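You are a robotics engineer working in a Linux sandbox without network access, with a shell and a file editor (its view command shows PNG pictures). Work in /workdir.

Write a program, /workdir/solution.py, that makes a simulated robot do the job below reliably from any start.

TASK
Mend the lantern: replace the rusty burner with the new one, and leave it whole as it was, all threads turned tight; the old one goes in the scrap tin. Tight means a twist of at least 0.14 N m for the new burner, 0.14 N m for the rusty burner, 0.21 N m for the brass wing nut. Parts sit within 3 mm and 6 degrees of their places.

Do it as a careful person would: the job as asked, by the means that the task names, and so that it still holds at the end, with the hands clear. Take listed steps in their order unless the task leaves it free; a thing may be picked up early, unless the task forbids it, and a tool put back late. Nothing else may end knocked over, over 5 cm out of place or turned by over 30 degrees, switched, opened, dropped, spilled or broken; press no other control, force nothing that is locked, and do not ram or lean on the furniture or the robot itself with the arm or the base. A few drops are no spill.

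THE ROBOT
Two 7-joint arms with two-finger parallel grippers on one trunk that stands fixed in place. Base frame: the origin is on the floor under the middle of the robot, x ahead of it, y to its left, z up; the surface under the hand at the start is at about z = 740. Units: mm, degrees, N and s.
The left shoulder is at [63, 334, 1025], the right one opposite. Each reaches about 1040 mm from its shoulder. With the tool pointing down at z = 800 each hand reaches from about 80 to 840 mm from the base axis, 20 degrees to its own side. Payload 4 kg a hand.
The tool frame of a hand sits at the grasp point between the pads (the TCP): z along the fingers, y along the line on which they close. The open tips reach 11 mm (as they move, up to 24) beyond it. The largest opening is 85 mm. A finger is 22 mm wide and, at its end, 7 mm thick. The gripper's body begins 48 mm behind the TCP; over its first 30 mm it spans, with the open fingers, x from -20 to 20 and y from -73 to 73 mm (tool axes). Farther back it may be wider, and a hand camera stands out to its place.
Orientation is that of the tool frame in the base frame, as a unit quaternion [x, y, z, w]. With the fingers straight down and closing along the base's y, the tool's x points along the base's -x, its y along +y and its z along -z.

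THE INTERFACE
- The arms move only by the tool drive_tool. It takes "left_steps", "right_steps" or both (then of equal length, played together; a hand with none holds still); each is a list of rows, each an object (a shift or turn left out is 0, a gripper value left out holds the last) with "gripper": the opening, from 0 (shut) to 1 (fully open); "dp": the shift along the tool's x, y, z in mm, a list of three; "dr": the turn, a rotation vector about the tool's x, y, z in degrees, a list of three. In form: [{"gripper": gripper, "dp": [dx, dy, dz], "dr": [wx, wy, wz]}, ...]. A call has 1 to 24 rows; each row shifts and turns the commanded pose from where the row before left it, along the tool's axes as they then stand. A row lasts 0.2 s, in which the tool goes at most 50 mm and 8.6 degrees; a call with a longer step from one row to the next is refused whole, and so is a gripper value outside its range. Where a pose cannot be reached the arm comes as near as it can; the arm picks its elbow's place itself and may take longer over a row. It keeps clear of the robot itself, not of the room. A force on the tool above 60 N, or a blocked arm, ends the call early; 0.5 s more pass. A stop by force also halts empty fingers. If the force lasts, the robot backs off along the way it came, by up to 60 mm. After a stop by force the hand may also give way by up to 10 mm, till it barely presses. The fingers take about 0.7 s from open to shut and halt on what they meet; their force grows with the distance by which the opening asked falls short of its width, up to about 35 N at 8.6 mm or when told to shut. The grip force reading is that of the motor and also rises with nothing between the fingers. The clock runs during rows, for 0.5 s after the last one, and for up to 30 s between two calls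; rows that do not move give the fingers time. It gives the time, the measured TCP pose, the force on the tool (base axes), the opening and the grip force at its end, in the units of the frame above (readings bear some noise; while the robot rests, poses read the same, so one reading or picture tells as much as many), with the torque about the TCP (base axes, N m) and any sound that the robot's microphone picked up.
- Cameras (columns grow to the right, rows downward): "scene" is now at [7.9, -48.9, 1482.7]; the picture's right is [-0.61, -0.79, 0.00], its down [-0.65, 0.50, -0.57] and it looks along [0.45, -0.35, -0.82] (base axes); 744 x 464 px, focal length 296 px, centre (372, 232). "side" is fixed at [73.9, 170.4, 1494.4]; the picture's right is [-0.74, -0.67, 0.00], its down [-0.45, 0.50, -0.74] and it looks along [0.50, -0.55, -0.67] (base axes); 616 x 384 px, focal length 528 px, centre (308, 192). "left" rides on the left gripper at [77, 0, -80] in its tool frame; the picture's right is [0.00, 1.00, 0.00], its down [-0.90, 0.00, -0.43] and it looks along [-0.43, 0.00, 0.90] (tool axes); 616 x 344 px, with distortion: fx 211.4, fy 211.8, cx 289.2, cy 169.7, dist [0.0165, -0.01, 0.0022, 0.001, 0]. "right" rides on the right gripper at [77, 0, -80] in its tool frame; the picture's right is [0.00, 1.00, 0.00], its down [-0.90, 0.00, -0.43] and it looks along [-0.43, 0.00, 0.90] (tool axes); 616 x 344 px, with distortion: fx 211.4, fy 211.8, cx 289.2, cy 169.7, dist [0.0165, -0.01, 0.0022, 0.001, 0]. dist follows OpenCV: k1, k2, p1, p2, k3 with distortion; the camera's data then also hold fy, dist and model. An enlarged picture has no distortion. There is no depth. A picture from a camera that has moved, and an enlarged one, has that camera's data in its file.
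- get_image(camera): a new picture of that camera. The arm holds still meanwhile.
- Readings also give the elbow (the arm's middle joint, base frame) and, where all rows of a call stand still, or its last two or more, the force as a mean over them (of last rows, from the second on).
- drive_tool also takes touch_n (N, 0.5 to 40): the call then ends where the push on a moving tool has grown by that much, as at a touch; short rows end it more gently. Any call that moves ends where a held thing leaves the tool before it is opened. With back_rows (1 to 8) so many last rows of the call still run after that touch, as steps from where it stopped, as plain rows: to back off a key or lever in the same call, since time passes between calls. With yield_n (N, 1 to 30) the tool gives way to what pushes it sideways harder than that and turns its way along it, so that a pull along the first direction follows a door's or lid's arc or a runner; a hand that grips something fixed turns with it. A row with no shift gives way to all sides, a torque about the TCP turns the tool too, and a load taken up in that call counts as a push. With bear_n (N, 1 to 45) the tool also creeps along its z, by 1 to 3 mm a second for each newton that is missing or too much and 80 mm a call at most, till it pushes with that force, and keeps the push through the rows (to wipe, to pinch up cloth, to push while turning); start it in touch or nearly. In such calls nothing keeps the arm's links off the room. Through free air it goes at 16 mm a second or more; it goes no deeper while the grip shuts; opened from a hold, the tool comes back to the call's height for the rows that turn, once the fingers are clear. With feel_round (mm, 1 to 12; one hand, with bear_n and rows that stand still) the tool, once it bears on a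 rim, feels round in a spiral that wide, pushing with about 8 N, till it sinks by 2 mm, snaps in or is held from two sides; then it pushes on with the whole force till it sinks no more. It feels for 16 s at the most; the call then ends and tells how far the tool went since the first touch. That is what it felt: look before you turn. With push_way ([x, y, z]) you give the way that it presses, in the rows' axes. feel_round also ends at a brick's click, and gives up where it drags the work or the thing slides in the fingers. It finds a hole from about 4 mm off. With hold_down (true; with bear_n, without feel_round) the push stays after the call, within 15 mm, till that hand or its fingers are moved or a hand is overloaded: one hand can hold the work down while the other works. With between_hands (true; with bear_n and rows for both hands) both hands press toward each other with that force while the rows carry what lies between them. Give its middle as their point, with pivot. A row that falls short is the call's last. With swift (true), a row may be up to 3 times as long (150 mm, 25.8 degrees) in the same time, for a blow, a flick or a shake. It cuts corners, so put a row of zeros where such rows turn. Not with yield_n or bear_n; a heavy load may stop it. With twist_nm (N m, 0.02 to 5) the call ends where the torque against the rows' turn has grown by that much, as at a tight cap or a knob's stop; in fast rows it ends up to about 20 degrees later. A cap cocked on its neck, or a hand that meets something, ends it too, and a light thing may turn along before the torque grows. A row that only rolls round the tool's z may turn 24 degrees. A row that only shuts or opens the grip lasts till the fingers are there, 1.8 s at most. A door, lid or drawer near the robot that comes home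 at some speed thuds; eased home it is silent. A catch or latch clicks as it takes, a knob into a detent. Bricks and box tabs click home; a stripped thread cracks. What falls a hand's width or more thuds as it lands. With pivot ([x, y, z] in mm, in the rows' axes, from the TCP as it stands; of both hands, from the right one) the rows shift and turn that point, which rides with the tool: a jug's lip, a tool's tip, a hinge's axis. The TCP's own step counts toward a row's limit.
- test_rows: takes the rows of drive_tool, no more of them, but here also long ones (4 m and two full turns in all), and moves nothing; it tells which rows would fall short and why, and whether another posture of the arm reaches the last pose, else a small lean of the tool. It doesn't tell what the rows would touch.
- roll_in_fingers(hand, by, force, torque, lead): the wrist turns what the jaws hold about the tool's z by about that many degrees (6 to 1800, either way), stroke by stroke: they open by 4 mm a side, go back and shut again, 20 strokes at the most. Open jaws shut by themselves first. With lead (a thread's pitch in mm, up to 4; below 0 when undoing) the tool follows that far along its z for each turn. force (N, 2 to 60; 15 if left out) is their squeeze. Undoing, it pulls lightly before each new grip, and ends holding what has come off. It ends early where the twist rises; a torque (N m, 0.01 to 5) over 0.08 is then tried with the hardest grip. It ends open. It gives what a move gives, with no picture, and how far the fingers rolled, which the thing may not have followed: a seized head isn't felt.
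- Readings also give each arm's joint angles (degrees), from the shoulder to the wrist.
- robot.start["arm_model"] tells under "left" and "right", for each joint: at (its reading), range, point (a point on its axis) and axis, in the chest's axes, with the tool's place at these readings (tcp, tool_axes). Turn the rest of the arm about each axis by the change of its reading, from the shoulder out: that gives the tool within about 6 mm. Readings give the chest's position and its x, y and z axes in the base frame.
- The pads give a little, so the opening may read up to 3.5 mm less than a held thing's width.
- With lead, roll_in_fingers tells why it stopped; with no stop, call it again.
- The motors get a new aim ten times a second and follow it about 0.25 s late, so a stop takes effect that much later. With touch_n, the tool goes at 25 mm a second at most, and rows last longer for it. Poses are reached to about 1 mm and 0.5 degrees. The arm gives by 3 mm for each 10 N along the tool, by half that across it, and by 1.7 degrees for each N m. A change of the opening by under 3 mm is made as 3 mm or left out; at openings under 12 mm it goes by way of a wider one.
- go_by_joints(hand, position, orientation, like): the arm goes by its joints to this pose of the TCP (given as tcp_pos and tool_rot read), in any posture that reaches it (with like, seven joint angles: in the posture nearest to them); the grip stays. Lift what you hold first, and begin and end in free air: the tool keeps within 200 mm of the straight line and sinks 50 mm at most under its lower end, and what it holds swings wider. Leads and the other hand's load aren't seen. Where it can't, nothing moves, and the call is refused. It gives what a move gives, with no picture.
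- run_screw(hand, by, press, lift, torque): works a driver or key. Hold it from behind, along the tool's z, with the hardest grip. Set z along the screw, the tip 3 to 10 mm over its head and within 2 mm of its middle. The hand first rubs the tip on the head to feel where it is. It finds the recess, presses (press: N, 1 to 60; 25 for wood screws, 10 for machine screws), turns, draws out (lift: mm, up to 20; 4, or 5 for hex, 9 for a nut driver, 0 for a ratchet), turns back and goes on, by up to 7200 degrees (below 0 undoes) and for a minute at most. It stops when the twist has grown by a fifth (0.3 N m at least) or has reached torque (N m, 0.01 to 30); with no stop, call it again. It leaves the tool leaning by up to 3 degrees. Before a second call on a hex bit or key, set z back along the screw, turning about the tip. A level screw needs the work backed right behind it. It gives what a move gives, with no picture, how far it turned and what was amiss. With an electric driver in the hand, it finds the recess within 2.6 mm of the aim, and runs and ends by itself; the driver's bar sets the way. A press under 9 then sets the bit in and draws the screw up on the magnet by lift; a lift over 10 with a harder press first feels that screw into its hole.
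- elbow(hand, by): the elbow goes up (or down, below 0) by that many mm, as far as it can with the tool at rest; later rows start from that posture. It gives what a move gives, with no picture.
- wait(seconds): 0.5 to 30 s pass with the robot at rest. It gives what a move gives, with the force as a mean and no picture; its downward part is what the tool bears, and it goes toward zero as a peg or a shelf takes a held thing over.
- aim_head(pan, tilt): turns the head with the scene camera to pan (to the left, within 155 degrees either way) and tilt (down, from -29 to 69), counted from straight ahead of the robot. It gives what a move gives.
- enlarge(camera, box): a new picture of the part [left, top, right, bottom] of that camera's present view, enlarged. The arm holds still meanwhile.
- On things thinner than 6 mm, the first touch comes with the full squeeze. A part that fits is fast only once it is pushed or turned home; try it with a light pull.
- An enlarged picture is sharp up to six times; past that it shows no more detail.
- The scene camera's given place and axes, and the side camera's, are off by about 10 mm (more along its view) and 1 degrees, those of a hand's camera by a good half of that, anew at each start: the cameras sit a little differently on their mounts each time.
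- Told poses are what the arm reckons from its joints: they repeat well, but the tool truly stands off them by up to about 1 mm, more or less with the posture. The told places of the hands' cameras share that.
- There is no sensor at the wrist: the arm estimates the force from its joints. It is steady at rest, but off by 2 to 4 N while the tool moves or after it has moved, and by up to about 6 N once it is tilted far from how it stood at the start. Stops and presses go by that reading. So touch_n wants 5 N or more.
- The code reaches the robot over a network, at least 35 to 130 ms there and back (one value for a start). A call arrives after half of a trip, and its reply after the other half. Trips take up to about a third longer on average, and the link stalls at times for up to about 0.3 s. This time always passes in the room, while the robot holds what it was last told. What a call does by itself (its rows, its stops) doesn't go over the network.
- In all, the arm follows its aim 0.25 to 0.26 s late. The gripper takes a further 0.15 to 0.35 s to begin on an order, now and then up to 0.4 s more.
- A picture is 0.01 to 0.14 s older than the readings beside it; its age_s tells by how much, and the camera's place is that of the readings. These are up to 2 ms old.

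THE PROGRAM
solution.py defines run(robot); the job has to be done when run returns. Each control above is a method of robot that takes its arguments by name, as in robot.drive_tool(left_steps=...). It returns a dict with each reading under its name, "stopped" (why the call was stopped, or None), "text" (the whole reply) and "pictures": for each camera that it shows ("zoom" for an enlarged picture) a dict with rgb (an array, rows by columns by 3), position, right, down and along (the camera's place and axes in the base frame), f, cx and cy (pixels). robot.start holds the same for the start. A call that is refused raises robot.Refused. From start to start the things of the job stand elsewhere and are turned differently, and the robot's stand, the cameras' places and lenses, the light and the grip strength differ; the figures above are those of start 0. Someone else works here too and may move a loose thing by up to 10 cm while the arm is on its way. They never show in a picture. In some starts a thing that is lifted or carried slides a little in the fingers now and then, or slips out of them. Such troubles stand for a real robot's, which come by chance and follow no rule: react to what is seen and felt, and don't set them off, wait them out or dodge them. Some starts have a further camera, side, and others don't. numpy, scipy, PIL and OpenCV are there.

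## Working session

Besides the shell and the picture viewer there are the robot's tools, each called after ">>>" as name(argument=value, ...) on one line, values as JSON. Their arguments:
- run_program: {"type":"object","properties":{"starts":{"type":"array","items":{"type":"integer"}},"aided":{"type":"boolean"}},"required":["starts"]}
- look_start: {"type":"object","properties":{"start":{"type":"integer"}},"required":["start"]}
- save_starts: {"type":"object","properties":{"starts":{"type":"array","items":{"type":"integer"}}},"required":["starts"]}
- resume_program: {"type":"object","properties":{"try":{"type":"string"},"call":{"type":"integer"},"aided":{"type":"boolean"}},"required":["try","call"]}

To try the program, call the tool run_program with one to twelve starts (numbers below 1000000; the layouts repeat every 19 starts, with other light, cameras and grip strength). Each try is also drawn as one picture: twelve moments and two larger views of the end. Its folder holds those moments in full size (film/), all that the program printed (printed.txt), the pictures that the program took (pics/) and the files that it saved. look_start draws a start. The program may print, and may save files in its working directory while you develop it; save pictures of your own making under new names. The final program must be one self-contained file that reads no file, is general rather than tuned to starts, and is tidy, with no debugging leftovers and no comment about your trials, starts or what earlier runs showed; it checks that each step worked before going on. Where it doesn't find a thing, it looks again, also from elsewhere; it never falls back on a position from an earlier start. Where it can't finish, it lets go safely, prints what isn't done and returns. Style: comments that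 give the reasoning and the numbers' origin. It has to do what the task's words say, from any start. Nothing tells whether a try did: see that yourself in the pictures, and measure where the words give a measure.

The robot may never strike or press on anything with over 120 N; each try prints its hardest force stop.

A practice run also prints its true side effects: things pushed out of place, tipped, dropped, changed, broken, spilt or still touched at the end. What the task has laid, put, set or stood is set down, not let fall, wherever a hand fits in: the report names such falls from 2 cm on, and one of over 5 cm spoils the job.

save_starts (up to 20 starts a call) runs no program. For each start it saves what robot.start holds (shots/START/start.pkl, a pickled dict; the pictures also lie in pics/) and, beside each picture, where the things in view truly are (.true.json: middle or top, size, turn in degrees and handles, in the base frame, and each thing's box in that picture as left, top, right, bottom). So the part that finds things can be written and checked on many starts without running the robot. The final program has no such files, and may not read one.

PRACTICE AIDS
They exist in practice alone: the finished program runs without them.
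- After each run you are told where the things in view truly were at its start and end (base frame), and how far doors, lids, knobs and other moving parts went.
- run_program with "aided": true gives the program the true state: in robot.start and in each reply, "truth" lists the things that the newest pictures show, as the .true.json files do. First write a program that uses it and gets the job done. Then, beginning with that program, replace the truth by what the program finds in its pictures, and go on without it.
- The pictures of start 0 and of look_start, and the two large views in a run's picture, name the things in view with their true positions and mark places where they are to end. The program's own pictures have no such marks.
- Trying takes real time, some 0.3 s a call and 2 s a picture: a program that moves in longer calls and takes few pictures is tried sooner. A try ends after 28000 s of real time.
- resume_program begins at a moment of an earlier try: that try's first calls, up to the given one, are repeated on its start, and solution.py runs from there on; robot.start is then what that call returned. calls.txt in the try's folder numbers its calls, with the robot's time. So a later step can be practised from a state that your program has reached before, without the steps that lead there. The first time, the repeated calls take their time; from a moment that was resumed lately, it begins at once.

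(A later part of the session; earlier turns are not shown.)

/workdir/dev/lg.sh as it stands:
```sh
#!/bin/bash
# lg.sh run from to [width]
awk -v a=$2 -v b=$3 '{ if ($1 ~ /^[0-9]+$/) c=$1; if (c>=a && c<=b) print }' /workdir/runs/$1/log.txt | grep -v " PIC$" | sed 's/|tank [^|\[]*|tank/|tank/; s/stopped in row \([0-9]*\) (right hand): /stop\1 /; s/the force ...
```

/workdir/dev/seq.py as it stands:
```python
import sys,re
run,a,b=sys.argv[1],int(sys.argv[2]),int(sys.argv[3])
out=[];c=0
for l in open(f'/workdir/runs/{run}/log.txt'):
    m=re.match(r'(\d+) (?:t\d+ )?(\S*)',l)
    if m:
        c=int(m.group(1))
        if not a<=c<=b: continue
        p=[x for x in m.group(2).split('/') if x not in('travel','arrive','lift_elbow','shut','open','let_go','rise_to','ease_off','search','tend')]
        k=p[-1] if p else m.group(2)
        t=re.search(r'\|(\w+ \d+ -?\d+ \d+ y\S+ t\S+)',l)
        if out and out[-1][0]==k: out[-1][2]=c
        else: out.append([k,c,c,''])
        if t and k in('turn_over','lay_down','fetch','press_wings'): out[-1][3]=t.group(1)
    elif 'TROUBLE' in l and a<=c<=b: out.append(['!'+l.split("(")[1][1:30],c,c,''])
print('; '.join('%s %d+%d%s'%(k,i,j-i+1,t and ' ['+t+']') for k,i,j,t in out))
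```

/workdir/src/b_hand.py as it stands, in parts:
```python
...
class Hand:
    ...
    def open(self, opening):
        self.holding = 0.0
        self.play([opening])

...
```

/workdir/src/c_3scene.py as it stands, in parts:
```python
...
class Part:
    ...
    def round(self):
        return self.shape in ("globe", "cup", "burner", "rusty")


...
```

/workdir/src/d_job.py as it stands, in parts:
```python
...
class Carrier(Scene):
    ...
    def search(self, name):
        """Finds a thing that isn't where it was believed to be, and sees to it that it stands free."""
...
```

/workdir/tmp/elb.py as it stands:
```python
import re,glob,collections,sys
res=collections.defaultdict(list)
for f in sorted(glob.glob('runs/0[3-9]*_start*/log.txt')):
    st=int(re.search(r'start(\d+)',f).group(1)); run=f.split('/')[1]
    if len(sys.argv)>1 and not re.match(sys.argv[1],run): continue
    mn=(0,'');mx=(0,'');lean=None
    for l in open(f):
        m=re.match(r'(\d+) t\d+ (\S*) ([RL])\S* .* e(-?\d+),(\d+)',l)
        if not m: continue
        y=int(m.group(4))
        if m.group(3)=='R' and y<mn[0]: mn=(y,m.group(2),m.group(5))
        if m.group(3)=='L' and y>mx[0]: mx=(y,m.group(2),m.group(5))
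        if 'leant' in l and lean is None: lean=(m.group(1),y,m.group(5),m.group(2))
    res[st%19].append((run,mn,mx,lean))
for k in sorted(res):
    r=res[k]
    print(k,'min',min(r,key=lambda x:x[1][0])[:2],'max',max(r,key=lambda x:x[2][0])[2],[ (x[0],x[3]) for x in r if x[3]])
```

```bash
cd /workdir && cat > tmp/tq.py <<'EOF'
import glob,re,sys
import numpy as np
out={}
for d in sorted(glob.glob('runs/'+sys.argv[1])):
    L=[l for l in open(d+'/log.txt') if re.match(r'\d+ t',l)]
    res=[]
    for i,l in enumerate(L):
        if 'screw_home/open' in l and 'stroke_back' not in L[i+1]:
            a,b=(float(re.search(r'Tz(\S+)',x).group(1)) for x in (L[i-1],l))
            res.append(round(abs(a-b),2))
    out[d]=res
    print(d,res)
a=np.array([r for r in out.values() if len(r)==3]); print(a.min(0),a.max(0))
EOF
python tmp/tq.py '0[56][90]_start1[123]*'; grep -l -i "crack" runs/059_*/log.txt runs/060_*/log.txt; grep -h -o "sound[^']*\|heard[^']*" runs/059_*/log.txt runs/060_*/log.txt | sort | uniq -c; python tmp/elb.py '0(59|60)_.*' | tail -22
INJ=0.0022 SEED=3 W="{'near':5,'from':-1,'nut':0,'hood':1.6,'globe':0.7,'cup':1,'lantern':0,'burner':0,'rusty':0}" python dev/mk.py real
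```

```text
runs/059_start114 [0.28, 0.57, 0.56]
runs/059_start115 [0.29, 0.53, 0.43]
runs/059_start116 [0.65, 0.44, 0.39]
runs/059_start117 [0.29, 0.45, 0.5]
runs/059_start118 [0.34, 0.46, 0.57]
runs/059_start119 [0.27, 0.54, 0.44]
runs/059_start120 [0.36, 0.62, 0.43]
runs/059_start121 [0.27, 0.56, 0.29]
runs/059_start122 [0.35, 0.78, 0.39]
runs/059_start123 [0.73, 0.49, 0.55]
runs/059_start124 [0.26, 0.55, 0.58]
runs/059_start125 [0.25, 0.6, 0.62]
runs/060_start126 [0.37, 0.6, 0.56]
runs/060_start127 [0.64, 0.35, 0.6]
runs/060_start128 [0.56, 0.49, 0.39]
runs/060_start129 [0.45, 0.47, 0.38]
runs/060_start130 [0.46, 0.44, 0.58]
runs/060_start131 [0.4, 0.73, 0.37]
runs/060_start132 [0.15, 0.81, 0.53]
[0.15 0.35 0.29] [0.73 0.81 0.62]
0 min ('059_start114', (-458, 'pick_up/close_on', '1374')) max (424, 'go_over/keep_hold/hold_down', '1350') []
1 min ('059_start115', (-441, 'pick_up/close_on', '1376')) max (420, 'go_over/keep_hold/hold_down', '1352') []
2 min ('059_start116', (-444, 'pick_up/close_on', '1376')) max (426, 'go_over/keep_hold/hold_down', '1349') []
3 min ('059_start117', (-431, 'pick_up/close_on', '1373')) max (421, 'go_over/keep_hold/hold_down', '1351') []
4 min ('059_start118', (-418, 'pick_up/close_on', '1384')) max (431, 'go_over/keep_hold/hold_down', '1371') []
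5 min ('059_start119', (-431, 'pick_up/close_on', '1376')) max (430, 'go_over/keep_hold/hold_down', '1347') []
6 min ('059_start120', (-432, 'pick_up/close_on', '1372')) max (429, 'go_over/keep_hold/hold_down', '1349') []
7 min ('059_start121', (-429, 'unscrew/stroke/turn', '1248')) max (424, 'go_over/keep_hold/hold_down', '1350') []
8 min ('059_start122', (-432, 'screw_home/stroke/stroke_back', '1192')) max (419, 'go_over/keep_hold/hold_down', '1353') []
9 min ('059_start123', (-435, 'pick_up/close_on', '1376')) max (419, 'go_over/keep_hold/hold_down', '1353') []
10 min ('059_start124', (-445, 'pick_up/close_on', '1373')) max (428, 'go_over/keep_hold/hold_down', '1348') []
11 min ('059_start125', (-419, 'screw_home/stroke/stroke_back', '1182')) max (422, 'go_over/keep_hold/hold_down', '1361') []
12 min ('060_start126', (-429, 'unscrew/stroke/turn', '1257')) max (421, 'go_over/keep_hold/hold_down', '1351') []
13 min ('060_start127', (-404, 'pick_up/travel', '1411')) max (429, 'go_over/keep_hold/hold_down', '1371') []
14 min ('060_start128', (-428, 'unscrew/stroke/turn', '1252')) max (429, 'go_over/keep_hold/hold_down', '1348') []
15 min ('060_start129', (-431, 'screw_home/stroke/stroke_back', '1193')) max (429, 'go_over/keep_hold/hold_down', '1347') []
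16 min ('060_start130', (-433, 'pick_up/close_on', '1376')) max (416, 'go_over/keep_hold/hold_down', '1355') []
17 min ('060_start131', (-436, 'pick_up/close_on', '1376')) max (422, 'go_over/keep_hold/hold_down', '1352') []
18 min ('060_start132', (-435, 'unscrew/stroke/turn', '1238')) max (417, 'go_over/keep_hold/hold_down', '1354') []
```

>>> run_program(starts=[133,134,135,136,137,138,139,140], aided=true)

```text
start 133: the program ran to its end; ended at 743 s after 388 calls; force stops 0; side effects: none; picture: runs/061_start133/film.png
truly, at the start (base frame, mm): lantern tank middle [519.0, -271.0, 820.0], turned -95.0 degrees; globe cup middle [519.0, -271.0, 805.0], turned -95.0 degrees; glass globe middle [519.0, -271.0, 842.0], turned -95.0 degrees; lantern hood middle [519.0, -271.0, 913.0], turned -95.0 degrees; new burner middle [530.0, -48.0, 759.0], turned -162.0 degrees; brass wing nut middle [524.0, -211.0, 896.0], turned -95.0 degrees; brass wing nut middle [514.0, -331.0, 896.0], turned -95.0 degrees; rusty burner middle [519.0, -271.0, 802.0], turned -95.0 degrees; scrap tin top [575.0, -450.0, 744.0], turned -90.0 degrees; scrap tin middle [575.0, -450.0, 757.0], turned -90.0 degrees
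truly, at the end (base frame, mm): lantern tank middle [541.0, -142.0, 820.0], turned -15.0 degrees; globe cup middle [540.0, -142.0, 805.0], turned -15.0 degrees; glass globe middle [540.0, -142.0, 842.0], turned -15.0 degrees; lantern hood middle [389.0, -505.0, 759.0], turned 12.0 degrees; new burner middle [362.0, -335.0, 759.0], turned 164.0 degrees; brass wing nut middle [370.0, -59.0, 750.0], turned -60.0 degrees; brass wing nut middle [371.0, -159.0, 750.0], turned -15.0 degrees; rusty burner middle [541.0, -142.0, 802.0], turned -15.0 degrees; scrap tin top [575.0, -450.0, 744.0], turned -90.0 degrees; fork bracket middle [510.0, 292.0, 802.0], turned -90.0 degrees; scrap tin middle [575.0, -450.0, 757.0], turned -90.0 degrees; fork bracket middle [585.0, 292.0, 802.0], turned -90.0 degrees
DROP 190 hood park/set_down/travel/_drop 502 -238 921
! 190 the part slipped out of the fingers
! 386 the hood can't be stood up
Stopped: the hood can't be stood up.
Not done: take the hood off; take the globe off; take the globe cup off; put the rusty burner in the scrap tin; fit the new burner; fit the globe cup; fit the globe; fit the hood; fit the near wing nut; fit the far wing nut; put the lantern back.

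start 134: the program ran to its end; ended at 1052 s after 505 calls; force stops 0; side effects: none; picture: runs/061_start134/film.png
truly, at the start (base frame, mm): lantern tank middle [627.0, -209.0, 820.0], turned -107.0 degrees; globe cup middle [627.0, -209.0, 805.0], turned -107.0 degrees; glass globe middle [627.0, -209.0, 842.0], turned -107.0 degrees; lantern hood middle [627.0, -209.0, 913.0], turned -107.0 degrees; new burner middle [419.0, 105.0, 759.0], turned 17.0 degrees; brass wing nut middle [645.0, -151.0, 896.0], turned -107.0 degrees; brass wing nut middle [610.0, -266.0, 896.0], turned -107.0 degrees; rusty burner middle [627.0, -209.0, 802.0], turned -107.0 degrees; scrap tin top [575.0, -400.0, 744.0], turned -90.0 degrees; scrap tin middle [575.0, -400.0, 757.0], turned -90.0 degrees
truly, at the end (base frame, mm): lantern tank middle [627.0, -209.0, 820.0], turned -106.0 degrees; globe cup middle [626.0, -209.0, 805.0], turned -105.0 degrees; glass globe middle [626.0, -209.0, 842.0], turned -106.0 degrees; lantern hood middle [627.0, -209.0, 913.0], turned -106.0 degrees; new burner middle [627.0, -209.0, 802.0], turned -37.0 degrees; brass wing nut middle [644.0, -151.0, 896.0], turned 16.0 degrees; brass wing nut middle [610.0, -267.0, 896.0], turned 3.0 degrees; rusty burner middle [575.0, -399.0, 763.0], turned -12.0 degrees; scrap tin top [575.0, -400.0, 744.0], turned -90.0 degrees; fork bracket middle [510.0, 342.0, 802.0], turned -90.0 degrees; scrap tin middle [575.0, -400.0, 757.0], turned -90.0 degrees; lantern leaflet middle [873.0, -359.0, 873.0], turned -86.0 degrees; fork bracket middle [585.0, 342.0, 802.0], turned -90.0 degrees
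The lantern is whole again with the new burner in it, and the rusty one is in the scrap tin.

start 135: the program ran to its end; ended at 1066 s after 515 calls; force stops 0; side effects: none; picture: runs/061_start135/film.png
truly, at the start (base frame, mm): lantern tank middle [585.0, -230.0, 820.0], turned -75.0 degrees; globe cup middle [585.0, -230.0, 805.0], turned -75.0 degrees; glass globe middle [585.0, -230.0, 842.0], turned -75.0 degrees; lantern hood middle [585.0, -230.0, 913.0], turned -75.0 degrees; new burner middle [554.0, 35.0, 759.0], turned 68.0 degrees; brass wing nut middle [570.0, -172.0, 896.0], turned -75.0 degrees; brass wing nut middle [601.0, -288.0, 896.0], turned -75.0 degrees; rusty burner middle [585.0, -230.0, 802.0], turned -75.0 degrees; scrap tin top [575.0, -450.0, 744.0], turned -90.0 degrees; fork bracket middle [510.0, 292.0, 802.0], turned -90.0 degrees; fork bracket middle [585.0, 292.0, 802.0], turned -90.0 degrees; scrap tin middle [575.0, -450.0, 757.0], turned -90.0 degrees
truly, at the end (base frame, mm): lantern tank middle [585.0, -230.0, 820.0], turned -75.0 degrees; globe cup middle [585.0, -230.0, 805.0], turned -75.0 degrees; glass globe middle [585.0, -230.0, 842.0], turned -75.0 degrees; lantern hood middle [586.0, -230.0, 913.0], turned -75.0 degrees; new burner middle [585.0, -230.0, 802.0], turned -135.0 degrees; brass wing nut middle [569.0, -172.0, 896.0], turned 29.0 degrees; brass wing nut middle [601.0, -288.0, 896.0], turned 35.0 degrees; rusty burner middle [576.0, -449.0, 763.0], turned 168.0 degrees; scrap tin top [575.0, -450.0, 744.0], turned -90.0 degrees; fork bracket middle [510.0, 292.0, 802.0], turned -90.0 degrees; fork bracket middle [585.0, 292.0, 802.0], turned -90.0 degrees;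 scrap tin middle [575.0, -450.0, 757.0], turned -90.0 degrees; lantern leaflet middle [817.0, -558.0, 873.0], turned -95.0 degrees
DROP 180 hood park/set_down/travel/_drop 407 -478 812
! 180 the part slipped out of the fingers
The lantern is whole again with the new burner in it, and the rusty one is in the scrap tin.

start 136: the program ran to its end; ended at 1201 s after 595 calls; force stops 0; side effects: none; picture: runs/061_start136/film.png
truly, at the start (base frame, mm): lantern tank middle [695.0, -171.0, 820.0], turned -50.0 degrees; globe cup middle [695.0, -171.0, 805.0], turned -50.0 degrees; glass globe middle [695.0, -171.0, 842.0], turned -50.0 degrees; lantern hood middle [695.0, -171.0, 913.0], turned -50.0 degrees; new burner middle [656.0, -18.0, 759.0], turned -176.0 degrees; brass wing nut middle [657.0, -125.0, 896.0], turned -50.0 degrees; brass wing nut middle [734.0, -217.0, 896.0], turned -50.0 degrees; rusty burner middle [695.0, -171.0, 802.0], turned -50.0 degrees; scrap tin top [625.0, -400.0, 744.0], turned -90.0 degrees; scrap tin middle [625.0, -400.0, 757.0], turned -90.0 degrees
truly, at the end (base frame, mm): lantern tank middle [695.0, -172.0, 820.0], turned -50.0 degrees; globe cup middle [696.0, -171.0, 805.0], turned -95.0 degrees; glass globe middle [695.0, -171.0, 842.0], turned -80.0 degrees; lantern hood middle [696.0, -172.0, 913.0], turned -50.0 degrees; new burner middle [695.0, -172.0, 802.0], turned 21.0 degrees; brass wing nut middle [656.0, -126.0, 896.0], turned 43.0 degrees; brass wing nut middle [734.0, -218.0, 896.0], turned 33.0 degrees; rusty burner middle [625.0, -399.0, 763.0], turned 168.0 degrees; scrap tin top [625.0, -400.0, 744.0], turned -90.0 degrees; fork bracket middle [560.0, 342.0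, 802.0], turned -90.0 degrees; scrap tin middle [625.0, -400.0, 757.0], turned -90.0 degrees; fork bracket middle [635.0, 343.0, 802.0], turned -90.0 degrees; lantern leaflet middle [937.0, -422.0, 873.0], turned -91.0 degrees
DROP 194 globe take_off/shed_cup/_drop 542 -143 859
! 194 the part slipped out of the fingers
DROP 334 cup refit/put_on/travel/_drop 473 -207 848
! 334 the part slipped out of the fingers
! 392 the globe is held askew
DROP 413 globe refit/put_on/travel/_drop 489 -218 858
! 413 the part slipped out of the fingers
The lantern is whole again with the new burner in it, and the rusty one is in the scrap tin.

start 137: the program ran to its end; ended at 1426 s after 726 calls; force stops 0; side effects: none; picture: runs/061_start137/film.png
truly, at the start (base frame, mm): lantern tank middle [595.0, -103.0, 820.0], turned -135.0 degrees; globe cup middle [595.0, -103.0, 805.0], turned -135.0 degrees; glass globe middle [595.0, -103.0, 842.0], turned -135.0 degrees; lantern hood middle [595.0, -103.0, 913.0], turned -135.0 degrees; new burner middle [725.0, 55.0, 759.0], turned -63.0 degrees; brass wing nut middle [637.0, -60.0, 896.0], turned -135.0 degrees; brass wing nut middle [553.0, -146.0, 896.0], turned -135.0 degrees; rusty burner middle [595.0, -103.0, 802.0], turned -135.0 degrees; scrap tin top [564.0, -305.0, 744.0], turned 140.0 degrees
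truly, at the end (base frame, mm): lantern tank middle [595.0, -102.0, 820.0], turned -135.0 degrees; globe cup middle [596.0, -102.0, 805.0], turned -1.0 degrees; glass globe middle [595.0, -102.0, 842.0], turned -134.0 degrees; lantern hood middle [595.0, -102.0, 913.0], turned -134.0 degrees; new burner middle [595.0, -102.0, 802.0], turned -133.0 degrees; brass wing nut middle [637.0, -60.0, 896.0], turned -15.0 degrees; brass wing nut middle [553.0, -145.0, 896.0], turned -20.0 degrees; rusty burner middle [565.0, -306.0, 763.0], turned 38.0 degrees; scrap tin top [565.0, -305.0, 744.0], turned 140.0 degrees; fork bracket middle [510.0, 342.0, 802.0], turned -90.0 degrees; scrap tin middle [565.0, -305.0, 757.0], turned 140.0 degrees; fork bracket middle [585.0, 342.0, 802.0], turned -90.0 degrees
DROP 190 hood park/set_down/travel/_drop 463 -283 844
! 190 the part slipped out of the fingers
DROP 334 cup park/set_down/travel/_drop 456 -165 849
! 334 the part slipped out of the fingers
DROP 419 cup park/set_down/travel/_drop 529 -447 795
! 419 the part slipped out of the fingers
The lantern is whole again with the new burner in it, and the rusty one is in the scrap tin.

start 138: the program ran to its end; ended at 1066 s after 534 calls; force stops 0; side effects: none; picture: runs/061_start138/film.png
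truly, at the start (base frame, mm): lantern tank middle [590.0, -231.0, 820.0], turned -88.0 degrees; globe cup middle [590.0, -231.0, 805.0], turned -88.0 degrees; glass globe middle [590.0, -231.0, 842.0], turned -88.0 degrees; lantern hood middle [590.0, -231.0, 913.0], turned -88.0 degrees; new burner middle [498.0, -89.0, 759.0], turned -169.0 degrees; brass wing nut middle [588.0, -171.0, 896.0], turned -88.0 degrees; brass wing nut middle [593.0, -291.0, 896.0], turned -88.0 degrees; rusty burner middle [590.0, -231.0, 802.0], turned -88.0 degrees; scrap tin top [575.0, -400.0, 744.0], turned -90.0 degrees; scrap tin middle [575.0, -400.0, 757.0], turned -90.0 degrees
truly, at the end (base frame, mm): lantern tank middle [590.0, -232.0, 820.0], turned -87.0 degrees; globe cup middle [590.0, -232.0, 805.0], turned -87.0 degrees; glass globe middle [591.0, -231.0, 842.0], turned -87.0 degrees; lantern hood middle [590.0, -232.0, 913.0], turned -87.0 degrees; new burner middle [590.0, -232.0, 802.0], turned -23.0 degrees; brass wing nut middle [587.0, -172.0, 896.0], turned 0.0 degrees; brass wing nut middle [592.0, -292.0, 896.0], turned 42.0 degrees; rusty burner middle [576.0, -400.0, 763.0], turned 168.0 degrees; scrap tin top [575.0, -400.0, 744.0], turned -90.0 degrees; scrap tin middle [575.0, -400.0, 757.0], turned -90.0 degrees; fork bracket middle [510.0, 342.0, 802.0], turned -90.0 degrees; fork bracket middle [585.0, 342.0, 802.0], turned -90.0 degrees; lantern leaflet middle [844.0, -422.0, 873.0], turned -91.0 degrees
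DROP 345 cup refit/put_on/_drop 542 -143 840
! 345 the part slipped out of the fingers
The lantern is whole again with the new burner in it, and the rusty one is in the scrap tin.

start 139: the program ran to its end; ended at 1236 s after 647 calls; force stops 0; side effects: none; picture: runs/061_start139/film.png
truly, at the start (base frame, mm): lantern tank middle [703.0, -140.0, 820.0], turned -80.0 degrees; globe cup middle [703.0, -140.0, 805.0], turned -80.0 degrees; glass globe middle [703.0, -140.0, 842.0], turned -80.0 degrees; lantern hood middle [703.0, -140.0, 913.0], turned -80.0 degrees; new burner middle [636.0, -314.0, 759.0], turned 145.0 degrees; brass wing nut middle [693.0, -81.0, 896.0], turned -80.0 degrees; brass wing nut middle [714.0, -200.0, 896.0], turned -80.0 degrees; rusty burner middle [703.0, -140.0, 802.0], turned -80.0 degrees; scrap tin top [675.0, -450.0, 744.0], turned -90.0 degrees; fork bracket middle [610.0, 292.0, 802.0], turned -90.0 degrees
truly, at the end (base frame, mm): lantern tank middle [703.0, -140.0, 820.0], turned -79.0 degrees; globe cup middle [704.0, -140.0, 805.0], turned -79.0 degrees; glass globe middle [705.0, -139.0, 842.0], turned -75.0 degrees; lantern hood middle [704.0, -140.0, 913.0], turned -80.0 degrees; new burner middle [703.0, -140.0, 802.0], turned -16.0 degrees; brass wing nut middle [692.0, -81.0, 896.0], turned 27.0 degrees; brass wing nut middle [715.0, -198.0, 896.0], turned 35.0 degrees; rusty burner middle [675.0, -449.0, 763.0], turned 168.0 degrees; scrap tin top [675.0, -450.0, 744.0], turned -90.0 degrees; fork bracket middle [610.0, 292.0, 802.0], turned -90.0 degrees; fork bracket middle [685.0, 292.0, 802.0], turned -90.0 degrees; lantern leaflet middle [863.0, -459.0, 873.0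], turned -95.0 degrees; scrap tin middle [675.0, -450.0, 757.0], turned -90.0 degrees
DROP 369 hood refit/put_on/travel/_drop 518 -212 951
! 369 the part slipped out of the fingers
The lantern is whole again with the new burner in it, and the rusty one is in the scrap tin.

start 140: the program ran to its end; ended at 1239 s after 633 calls; force stops 0; side effects: none; picture: runs/061_start140/film.png
truly, at the start (base frame, mm): lantern tank middle [553.0, -148.0, 820.0], turned -123.0 degrees; globe cup middle [553.0, -148.0, 805.0], turned -123.0 degrees; glass globe middle [553.0, -148.0, 842.0], turned -123.0 degrees; lantern hood middle [553.0, -148.0, 913.0], turned -123.0 degrees; new burner middle [550.0, 121.0, 759.0], turned 106.0 degrees; brass wing nut middle [586.0, -98.0, 896.0], turned -123.0 degrees; brass wing nut middle [520.0, -198.0, 896.0], turned -123.0 degrees; rusty burner middle [553.0, -148.0, 802.0], turned -123.0 degrees; scrap tin top [575.0, -400.0, 744.0], turned -90.0 degrees; scrap tin middle [575.0, -400.0, 757.0], turned -90.0 degrees
truly, at the end (base frame, mm): lantern tank middle [554.0, -147.0, 820.0], turned -123.0 degrees; globe cup middle [553.0, -148.0, 805.0], turned -123.0 degrees; glass globe middle [553.0, -147.0, 842.0], turned -123.0 degrees; lantern hood middle [553.0, -147.0, 913.0], turned 57.0 degrees; new burner middle [554.0, -147.0, 802.0], turned 35.0 degrees; brass wing nut middle [587.0, -97.0, 896.0], turned -9.0 degrees; brass wing nut middle [521.0, -198.0, 896.0], turned -14.0 degrees; rusty burner middle [576.0, -400.0, 763.0], turned -11.0 degrees; scrap tin top [575.0, -400.0, 744.0], turned -90.0 degrees; fork bracket middle [510.0, 342.0, 802.0], turned -90.0 degrees; lantern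 leaflet middle [788.0, -332.0, 873.0], turned -88.0 degrees; fork bracket middle [585.0, 342.0, 802.0], turned -90.0 degrees; scrap tin middle [575.0, -400.0, 757.0], turned -90.0 degrees
DROP 188 hood park/set_down/travel/_drop 542 -142 962
! 188 the part slipped out of the fingers
DROP 391 hood refit/put_on/travel/_drop 525 -161 961
! 391 the part slipped out of the fingers
The lantern is whole again with the new burner in it, and the rusty one is in the scrap tin.
```

```bash
cd /workdir && grep -n "screw_home" runs/060_start132/log.txt | head -40 | cut -c1-175 | tail -26; for r in runs/*_start18 runs/*_start37 runs/*_start56 runs/*_start75 runs/*_start132; do [ -f $r/log.txt ] && echo $r $(grep "screw_home/open" $r/log.txt | grep "|burner" | tail -1 | grep -o "|burner.*"); done
```

```text
372:318 t631 screw_home/stroke/turn R11 [542.6 -144.5 815.8] b-69 F[-2 2 1] Tz-0.08 w33.7 J-39,36,55,-118 e-343,1302 L32 |burner 543 -145 802 y26 t0 |tank 543 -145 820 y166 t0
373:319 t635 screw_home/stroke/stroke_back R9 [542.5 -144.9 816.2] b39 F[-2 1 1] Tz0.15 w33.2 J-74,66,76,-30 e-432,1195 L32 |burner 543 -145 802 y26 t0 |tank 543 -145 820 y166
374:320 t637 screw_home/stroke/turn R11 [543.9 -145.1 815.7] b-10 F[0 1 1] Tz-0.29 w34.0 J-67,61,70,-76 e-418,1225 L33 |burner 542 -145 802 y-11 t0 |tank 542 -145 820 y165 t0 
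375:321 t638 refit/screw_home/turn R3 [542.0 -144.9 815.7] b-23 F[0 -1 1] Tz0.14 w33.7 J-65,58,68,-88 e-412,1234 L34 |burner 542 -145 802 y-18 t0 |tank 542 -145 820 y165 t0 
376:322 t639 refit/screw_home/open R1 [542.9 -145.4 816.1] b-24 F[-0 -1 0] Tz0.13 w42.8 J-65,58,68,-88 e-413,1234 L33 |burner 542 -145 802 y-18 t0 |tank 542 -145 820 y165 t0 
377:323 t642 refit/screw_home/stroke_back R5 [543.0 -145.5 815.9] b-24 F[1 -2 0] Tz0.02 w33.7 J-65,58,68,-88 e-412,1234 L33 |burner 542 -145 802 y-18 t0 |tank 542 -145 820 y16
378:324 t643 screw_home/stroke/turn R5 [541.7 -144.5 815.5] b-35 F[-0 1 1] Tz-0.29 w33.7 J-62,57,67,-98 e-407,1242 L33 |burner 542 -145 802 y-18 t0 |tank 542 -145 820 y165 t0 
379:325 t644 refit/screw_home/turn R3 [541.7 -144.5 815.4] b-48 F[-2 -0 0] Tz0.20 w34.0 J-60,55,66,-111 e-401,1249 L33 |burner 542 -145 802 y-19 t0 |tank 542 -145 820 y165 t0 
380:326 t645 refit/screw_home/open R1 [541.2 -144.4 815.8] b-49 F[-2 0 0] Tz0.05 w42.8 J-60,55,66,-111 e-400,1250 L33 |burner 542 -145 802 y-18 t0 |tank 542 -145 820 y165 t0 
499:418 t769 screw_home/stroke/turn R8 [484.6 -130.3 917.5] b-44 F[-3 0 -0] Tz0.04 w13.9 J82,-52,81,-23 e-24,1282 L31 |nut 485 -131 900 y136 t0 |tank 543 -146 820 y165 t0 
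500:419 t774 screw_home/stroke/stroke_back R16 [484.9 -130.6 917.3] b136 F[-1 0 1] Tz0.20 w13.9 J-52,33,66,82 e-366,1354 L30 |nut 485 -131 900 y136 t0 |tank 543 -146 820 y165 
501:420 t777 screw_home/stroke/turn R8 [484.6 -130.3 917.0] b-45 F[-3 -4 2] Tz-0.04 w13.9 J85,-54,82,-22 e-16,1271 L30 |nut 485 -130 900 y-44 t0 |tank 543 -146 820 y165 t0 
502:421 t783 screw_home/stroke/stroke_back R16 [484.8 -130.6 916.5] b136 F[-2 -1 1] Tz0.00 w13.9 J-49,32,64,83 e-359,1359 L31 |nut 485 -130 900 y-44 t0 |tank 543 -146 820 y165
503:422 t786 screw_home/stroke/turn R8 [484.5 -129.9 916.1] b-45 F[-3 -4 2] Tz-0.03 w13.9 J87,-56,84,-21 e-8,1260 L30 |nut 485 -130 900 y136 t0 |tank 543 -146 820 y165 t0 
504:423 t791 screw_home/stroke/stroke_back R16 [484.4 -129.9 915.9] b136 F[-2 1 2] Tz0.13 w13.9 J-46,30,63,85 e-352,1363 L31 |nut 485 -130 900 y136 t0 |tank 543 -146 820 y165 
505:424 t794 screw_home/stroke/turn R8 [484.3 -129.8 915.6] b-45 F[-3 -2 2] Tz0.15 w13.9 J90,-57,86,-19 e-1,1248 L31 |nut 484 -130 899 y-44 t0 |tank 542 -146 820 y164 t0 
506:425 t800 screw_home/stroke/stroke_back R16 [483.7 -129.3 915.5] b136 F[-3 1 2] Tz0.04 w13.9 J-44,27,62,86 e-345,1367 L31 |nut 484 -130 899 y-44 t0 |tank 542 -146 820 y164 
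507:426 t802 screw_home/stroke/turn R8 [484.2 -130.0 915.3] b-45 F[-1 -2 1] Tz-0.07 w13.9 J92,-59,88,-18 e6,1237 L31 |nut 484 -130 899 y136 t0 |tank 542 -146 820 y164 t0 
508:427 t808 screw_home/stroke/stroke_back R16 [484.4 -129.9 915.8] b136 F[-1 1 2] Tz0.11 w13.9 J-41,25,62,89 e-338,1370 L31 |nut 484 -130 899 y136 t0 |tank 542 -146 820 y164 
509:428 t811 screw_home/stroke/turn R8 [483.1 -129.2 915.3] b-45 F[-5 -2 2] Tz0.11 w13.9 J94,-60,90,-17 e10,1227 L31 |nut 484 -130 898 y-44 t0 |tank 542 -146 820 y164 t0 
510:429 t817 screw_home/stroke/stroke_back R16 [483.4 -129.6 914.8] b136 F[-0 2 2] Tz0.04 w13.9 J-38,24,61,90 e-332,1374 L33 |nut 484 -130 898 y-44 t0 |tank 542 -146 820 y164 
511:430 t820 screw_home/stroke/turn R8 [483.7 -129.2 914.5] b-44 F[0 -1 2] Tz0.06 w13.9 J77,-49,77,-26 e-39,1299 L34 |nut 484 -130 898 y136 t0 |tank 542 -146 820 y164 t0 
512:431 t826 screw_home/stroke/stroke_back R16 [483.4 -129.1 914.5] b136 F[0 -0 2] Tz0.03 w13.9 J-57,38,67,78 e-379,1343 L33 |nut 484 -130 898 y136 t0 |tank 542 -146 820 y164 
513:432 t829 screw_home/stroke/turn R8 [483.7 -129.2 914.2] b-45 F[-0 -2 0] Tz0.05 w13.9 J80,-51,78,-25 e-29,1289 L33 |nut 484 -129 898 y-43 t0 |tank 541 -146 820 y164 t0 
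514:433 t834 screw_home/stroke/stroke_back R16 [483.3 -128.9 913.8] b136 F[-0 -0 2] Tz0.14 w13.9 J-54,35,66,80 e-371,1348 L33 |nut 484 -129 898 y-43 t0 |tank 541 -146 820 y164
515:434 t837 screw_home/stroke/turn R8 [483.6 -129.2 913.5] b-44 F[-0 -3 1] Tz0.03 w13.9 J83,-53,80,-23 e-21,1278 L33 |nut 483 -129 897 y137 t0 |tank 541 -146 820 y163 t0 
runs/041_start18 |burner 542 -143 802 y-20 t0 |tank 542 -143 820 y-16 t0
runs/048_start37 |burner 542 -143 802 y-27 t0 |tank 542 -143 820 y-16 t0
runs/050_start56 |burner 558 -137 802 y-12 t0 |tank 558 -137 820 y-8 t0
runs/051_start56 |burner 544 -144 802 y-14 t0 |tank 544 -144 820 y-15 t0
runs/055_start75 |burner 541 -143 802 y-20 t0 |tank 541 -143 820 y-16 t0
runs/060_start132 |burner 542 -145 802 y-18 t0 |tank 542 -145 820 y165 t0
```

```bash
cd /workdir && python dev/seq.py 061_start133 188 390; dev/lg.sh 061_start133 190 262 175 | grep -v "lift_elbow\|look_round"
```

```text
take_off 188+1; set_down 190+1; !the part slipped out of the f 190+1; recover 191+1; clear_of 192+1; sightings 193+3; at_rest 196+1; release_hold 197+8; look_round 205+24; sightings 229+14; at_rest 243+1; fetch 244+7 [hood 332 -436 850 y-29 t120]; lay_down 251+3 [hood 338 -442 759 y-32 t110]; sightings 254+4; at_rest 258+1; turn_over 259+6 [hood 389 -505 798 y12 t110]; lay_down 265+2 [hood 389 -504 759 y11 t110]; sightings 267+11; at_rest 278+1; turn_over 279+6 [hood 389 -505 800 y12 t110]; lay_down 285+2 [hood 390 -505 759 y12 t110]; sightings 287+11; at_rest 298+1; turn_over 299+6 [hood 388 -504 800 y11 t110]; lay_down 305+2 [hood 389 -503 759 y11 t110]; sightings 307+11; at_rest 318+1; turn_over 319+6 [hood 389 -504 800 y11 t110]; lay_down 325+2 [hood 389 -504 759 y12 t110]; sightings 327+11; at_rest 338+1; turn_over 339+6 [hood 389 -505 800 y11 t110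]; lay_down 345+2 [hood 389 -505 759 y11 t110]; sightings 347+11; at_rest 358+1; turn_over 359+6 [hood 389 -505 797 y14 t99]; lay_down 365+2 [hood 389 -503 759 y12 t111]; sightings 367+11; at_rest 378+1; turn_over 379+6 [hood 390 -504 800 y12 t110]; lay_down 385+2 [hood 389 -505 759 y12 t110]; !the hood can't be stood up",) 386+1; lay_down 387+1 [hood 389 -505 759 y12 t110]; stand_clear 388+1
190 t410 park/set_down/travel R17 [502.2 -237.8 921.0] b-16 F[-2 -1 0] Tz0.05 w0.0 J32,-17,59,-11 e-224,1393 L31 |globe 540 -142 842 y-15 t0 |tank 540 -142 820 y-15 t0 
   # TROUBLE park/set_down/travel: ('the part slipped out of the fingers',)
191 t411 recover/let_go/open R1 [502.0 -237.6 920.6] b-16 F[-2 -1 -0] Tz-0.07 w54.9 J32,-17,59,-12 e-224,1393 L31 |globe 540 -142 842 y-15 t0 |tank 540 -142 820 y-15 t0 
192 t413 recover/clear_of R5 [502.4 -237.3 975.5] b-16 F[0 1 -1] Tz-0.09 w55.2 J34,-15,68,-13 e-232,1405 L31 |globe 540 -142 842 y-15 t0 |tank 540 -142 820 y-15 t0 
193 t414 search/sightings/travel R1 [502.7 -237.3 975.0] b-16 F[0 1 -1] Tz-0.02 w84.8 J34,-15,68,-13 e-231,1405 L31 |globe 540 -142 842 y-15 t0 |tank 540 -142 820 y-15 t0 
195 t417 search/sightings/travel R8 [390.4 -354.1 863.0] b-0 F[-1 2 1] Tz0.07 w85.2 J32,-17,40,23 e-281,1416 L31 |hood 420 -345 759 y-60 t111 |tank 541 -142 820 y-15 t0 
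   # fit sightings/at_rest hood r0.21 at [399.8 -339.8 740.0] d[8.8 14.2 -0.0 | -0.0 0.0 -0.3] err -20.2 5.2 h59.7 (t111 z717)
   # fit sightings/at_rest hood r0.25 at [388.0 -359.9 740.0] d[3.0 5.9 0.0 | 0.0 0.0 127.7] err -32.0 -14.9 h7.7 (t111 z717)
   # fit sightings/at_rest hood r0.25 at [386.3 -358.6 740.0] d[4.7 4.6 0.0 | -0.0 0.0 111.5] err -33.7 -13.6 h-8.5 (t111 z717)
197 t421 sightings/release_hold/rise_to R5 [391.2 -353.6 980.5] b-0 F[0 1 -2] Tz-0.04 w85.2 J36,-5,61,11 e-307,1441 L31 |hood 420 -345 759 y-60 t111 |tank 541 -142 820 y-15 t0
198 t422 sightings/release_hold/ease_off L2 [530.5 -85.5 799.0] b98 F[3 0 21] Tz-0.31 w0.0 J-15,-107,44,-12 e278,1237 L21 |burner 541 -142 802 y-15 t0 |tank 541 -142 820 y-15 
199 t423 sightings/release_hold/ease_off L2 [529.9 -84.7 799.0] b98 F[4 -2 12] Tz-0.30 w0.0 J-15,-107,44,-12 e277,1240 L12 |burner 541 -142 802 y-15 t0 |tank 541 -142 820 y-15
200 t424 sightings/release_hold/ease_off L2 [528.1 -82.0 798.6] b99 F[3 0 3] Tz-0.52 w0.0 J-14,-106,43,-14 e277,1244 L3 |burner 541 -142 802 y-15 t0 |tank 541 -142 820 y-15 t0
201 t425 sightings/release_hold/ease_off L1 [527.5 -82.0 801.6] b100 F[4 0 -1] Tz-0.62 w0.0 J-14,-106,42,-15 e277,1248 L-1 |burner 541 -142 802 y-15 t0 |tank 541 -142 820 y-15
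202 t427 search/sightings/release_hold L8 [509.9 16.9 901.5] b100 F[3 1 -1] Tz-0.23 w0.0 J-12,-89,48,-28 e344,1339 L-1 |globe 540 -142 842 y-15 t0 |tank 541 -142 820 y-15 t0 
203 t430 search/sightings/release_hold L8 [430.3 260.1 1080.9] b100 F[2 -1 -3] Tz-0.03 w0.0 J37,-6,81,-104 e287,1439 L-3 |bracket 510 292 802 y-90 t0 |tank 541 -142 820 y-15 t
   # fit sightings/candidates tin r0.51 at [572.9 -452.5 740.0] d[-1.1 -8.5 0.0 | 0.0 -0.0 -89.5] err -2.1 -2.5 h0.5 (t0 z0)
   # fit sightings/candidates tin r0.51 at [575.1 -452.0 740.0] d[1.1 -8.0 -0.0 | 0.0 -0.0 90.4] err 0.1 -2.0 h0.4 (t0 z0)
229 t461 search/sightings/travel R3 [469.2 -227.1 1099.7] b-89 F[-1 1 0] Tz-0.15 w84.8 J34,-9,87,-94 e-260,1428 L-3 |globe 540 -142 842 y-15 t0 |tank 541 -142 820 y-15 t0 
231 t463 search/sightings/travel R3 [449.5 -260.8 1100.5] b-65 F[-1 1 -0] Tz0.05 w84.8 J31,-6,86,-68 e-285,1436 L-3 |globe 540 -142 842 y-15 t0 |tank 541 -142 820 y-15 t0 
233 t465 search/sightings/travel R3 [429.9 -294.9 1100.5] b-40 F[2 2 -2] Tz0.04 w84.8 J29,-4,84,-41 e-305,1441 L-3 |globe 540 -142 842 y-15 t0 |tank 541 -142 820 y-15 t0 
235 t467 search/sightings/travel R3 [410.2 -328.1 1100.1] b-16 F[1 0 0] Tz-0.08 w84.8 J28,-2,84,-13 e-319,1444 L-2 |hood 420 -345 759 y-60 t111 |tank 541 -142 820 y-15 t0 
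237 t469 search/sightings/travel R3 [396.9 -350.8 1060.6] b0 F[1 1 0] Tz0.12 w84.8 J27,-2,77,6 e-323,1444 L-2 |hood 420 -345 759 y-60 t111 |tank 541 -142 820 y-15 t0 
239 t472 search/sightings/travel R3 [396.3 -350.2 942.4] b0 F[1 -0 0] Tz0.03 w84.8 J26,-6,54,11 e-308,1436 L-2 |hood 420 -345 759 y-60 t111 |tank 541 -142 820 y-15 t0 
241 t473 search/sightings/travel R2 [396.8 -350.8 863.5] b0 F[-1 0 0] Tz-0.02 w85.2 J26,-14,40,19 e-293,1417 L-2 |hood 420 -345 759 y-60 t111 |tank 541 -142 820 y-15 t0 
   # fit sightings/at_rest hood r0.23 at [403.6 -338.2 740.0] d[6.6 12.8 0.0 | -0.0 -0.0 0.1] err -16.4 6.8 h60.1 (t111 z717)
   # fit sightings/at_rest hood r0.45 at [414.3 -349.5 740.0] d[-17.3 -1.5 -0.0 | 0.0 -0.0 -59.3] err -5.7 -4.5 h0.7 (t111 z717)
   # fit sightings/at_rest hood r0.43 at [414.1 -349.2 740.0] d[-17.1 -1.8 -0.0 | 0.0 -0.0 -61.5] err -5.9 -4.2 h-1.5 (t111 z717)
244 t479 tend/fetch/travel R4 [414.3 -349.3 891.1] b-30 F[-0 0 -2] Tz0.01 w84.8 J34,-16,46,-10 e-277,1418 L-2 |hood 420 -345 759 y-60 t111 |tank 541 -142 820 y-15 t0 
245 t484 search/tend/fetch R24 [413.3 -349.1 794.6] b-30 F[0 0 1] Tz0.01 w84.8 J26,-28,30,2 e-274,1379 L-2 |hood 420 -345 759 y-60 t111 |tank 541 -142 820 y-15 t0 
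246 t487 search/tend/fetch R11 [414.1 -349.4 751.2] b-30 F[1 0 0] Tz0.10 w84.8 J19,-34,22,6 e-287,1353 L-2 |hood 420 -345 759 y-60 t111 |tank 541 -142 820 y-15 t0 
247 t488 search/tend/fetch R4 [413.4 -349.3 762.9] b-30 F[-0 0 -1] Tz0.00 w84.8 J21,-32,24,5 e-283,1361 L-2 |hood 420 -345 759 y-60 t111 |tank 541 -142 820 y-15 t0 
248 t490 tend/fetch/shut R1 [413.7 -349.5 768.3] b-30 F[-3 -1 10] Tz0.02 w58.8 J21,-32,24,6 e-287,1365 L-2 |hood 423 -339 760 y-59 t119 |tank 541 -142 820 y-15 t0 
249 t494 search/tend/fetch R16 [413.9 -349.6 890.6] b-30 F[-2 0 -1] Tz-0.04 w58.8 J35,-16,46,-10 e-276,1418 L-2 |hood 423 -339 882 y-59 t120 |tank 541 -142 820 y-15 t0 
250 t496 tend/fetch/travel R7 [329.3 -449.6 859.1] b-0 F[-1 2 -2] Tz0.05 w58.8 J28,-14,35,40 e-339,1426 L-2 |hood 332 -436 850 y-29 t120 |tank 541 -142 820 y-15 t0 
251 t502 tend/fetch/lay_down R24 [330.0 -449.1 811.3] b-0 F[-1 1 1] Tz0.09 w58.8 J22,-22,25,47 e-357,1406 L-2 |hood 333 -436 802 y-29 t120 |tank 541 -142 820 y-15 t0 
252 t507 tend/fetch/lay_down R24 [329.7 -449.8 769.1] b-0 F[-1 -0 1] Tz0.11 w58.8 J13,-27,16,52 e-391,1382 L-2 |hood 333 -436 760 y-30 t120 |tank 541 -142 820 y-15 t0 ['stop24
253 t508 lay_down/let_go/open R1 [329.7 -449.8 769.1] b-0 F[-1 -0 0] Tz0.12 w75.1 J13,-27,16,52 e-390,1382 L-2 |hood 338 -442 759 y-32 t110 |tank 541 -142 820 y-15 t0 
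254 t511 search/sightings/rise_to R7 [329.7 -448.8 939.6] b-0 F[-1 0 0] Tz-0.06 w75.1 J30,-4,52,29 e-334,1443 L-2 |hood 338 -442 759 y-32 t110 |tank 541 -142 820 y-15 t0 
255 t512 search/sightings/travel R1 [329.7 -448.8 939.6] b-0 F[-1 0 0] Tz-0.06 w85.2 J30,-4,52,29 e-334,1443 L-2 |hood 338 -442 759 y-32 t110 |tank 541 -142 820 y-15 t0 
257 t514 search/sightings/travel R2 [324.5 -459.4 863.1] b-0 F[-0 1 -1] Tz0.03 w85.2 J28,-13,36,41 e-345,1427 L-1 |hood 338 -442 759 y-32 t110 |tank 541 -142 820 y-15 t0 
   # fit sightings/at_rest hood r0.17 at [325.7 -456.3 740.0] d[0.7 2.7 -0.0 | -0.0 -0.0 -57.3] err -12.3 -14.3 h-25.3 (t110 z707)
   # fit sightings/at_rest hood r0.39 at [335.8 -446.9 740.0] d[-10.8 -12.1 -0.0 | -0.0 0.0 -27.9] err -2.2 -4.9 h4.1 (t110 z707)
   # fit sightings/at_rest hood r0.36 at [335.5 -447.6 740.0] d[-10.5 -11.4 -0.0 | 0.0 -0.0 -30.0] err -2.5 -5.6 h2.0 (t110 z707)
259 t520 tend/turn_over/travel R15 [340.0 -440.4 847.4] b-118 F[-1 -1 -0] Tz-0.07 w53.2 J61,-38,42,-54 e-257,1395 L-2 |hood 338 -442 759 y-32 t110 |tank 541 -142 820 y-15 t0 
   # fit tend/turn_over hood r0.35 at [334.9 -447.5 740.0] d[0.4 1.0 -0.0 | -0.0 0.0 -0.1] err -3.1 -5.5 h4.0 (t110 z707)
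261 t525 search/tend/turn_over R21 [338.5 -440.4 764.6] b-118 F[-0 0 1] Tz0.10 w53.2 J42,-60,28,-34 e-299,1354 L-2 |hood 338 -442 759 y-32 t110 |tank 541 -142 820 y-15 t0 
262 t527 tend/turn_over/shut R1 [338.5 -440.3 764.9] b-118 F[-1 0 2] Tz0.10 w37.2 J42,-60,28,-34 e-298,1354 L-2 |hood 338 -442 759 y-31 t110 |tank 541 -142 820 y-15 t0 
```

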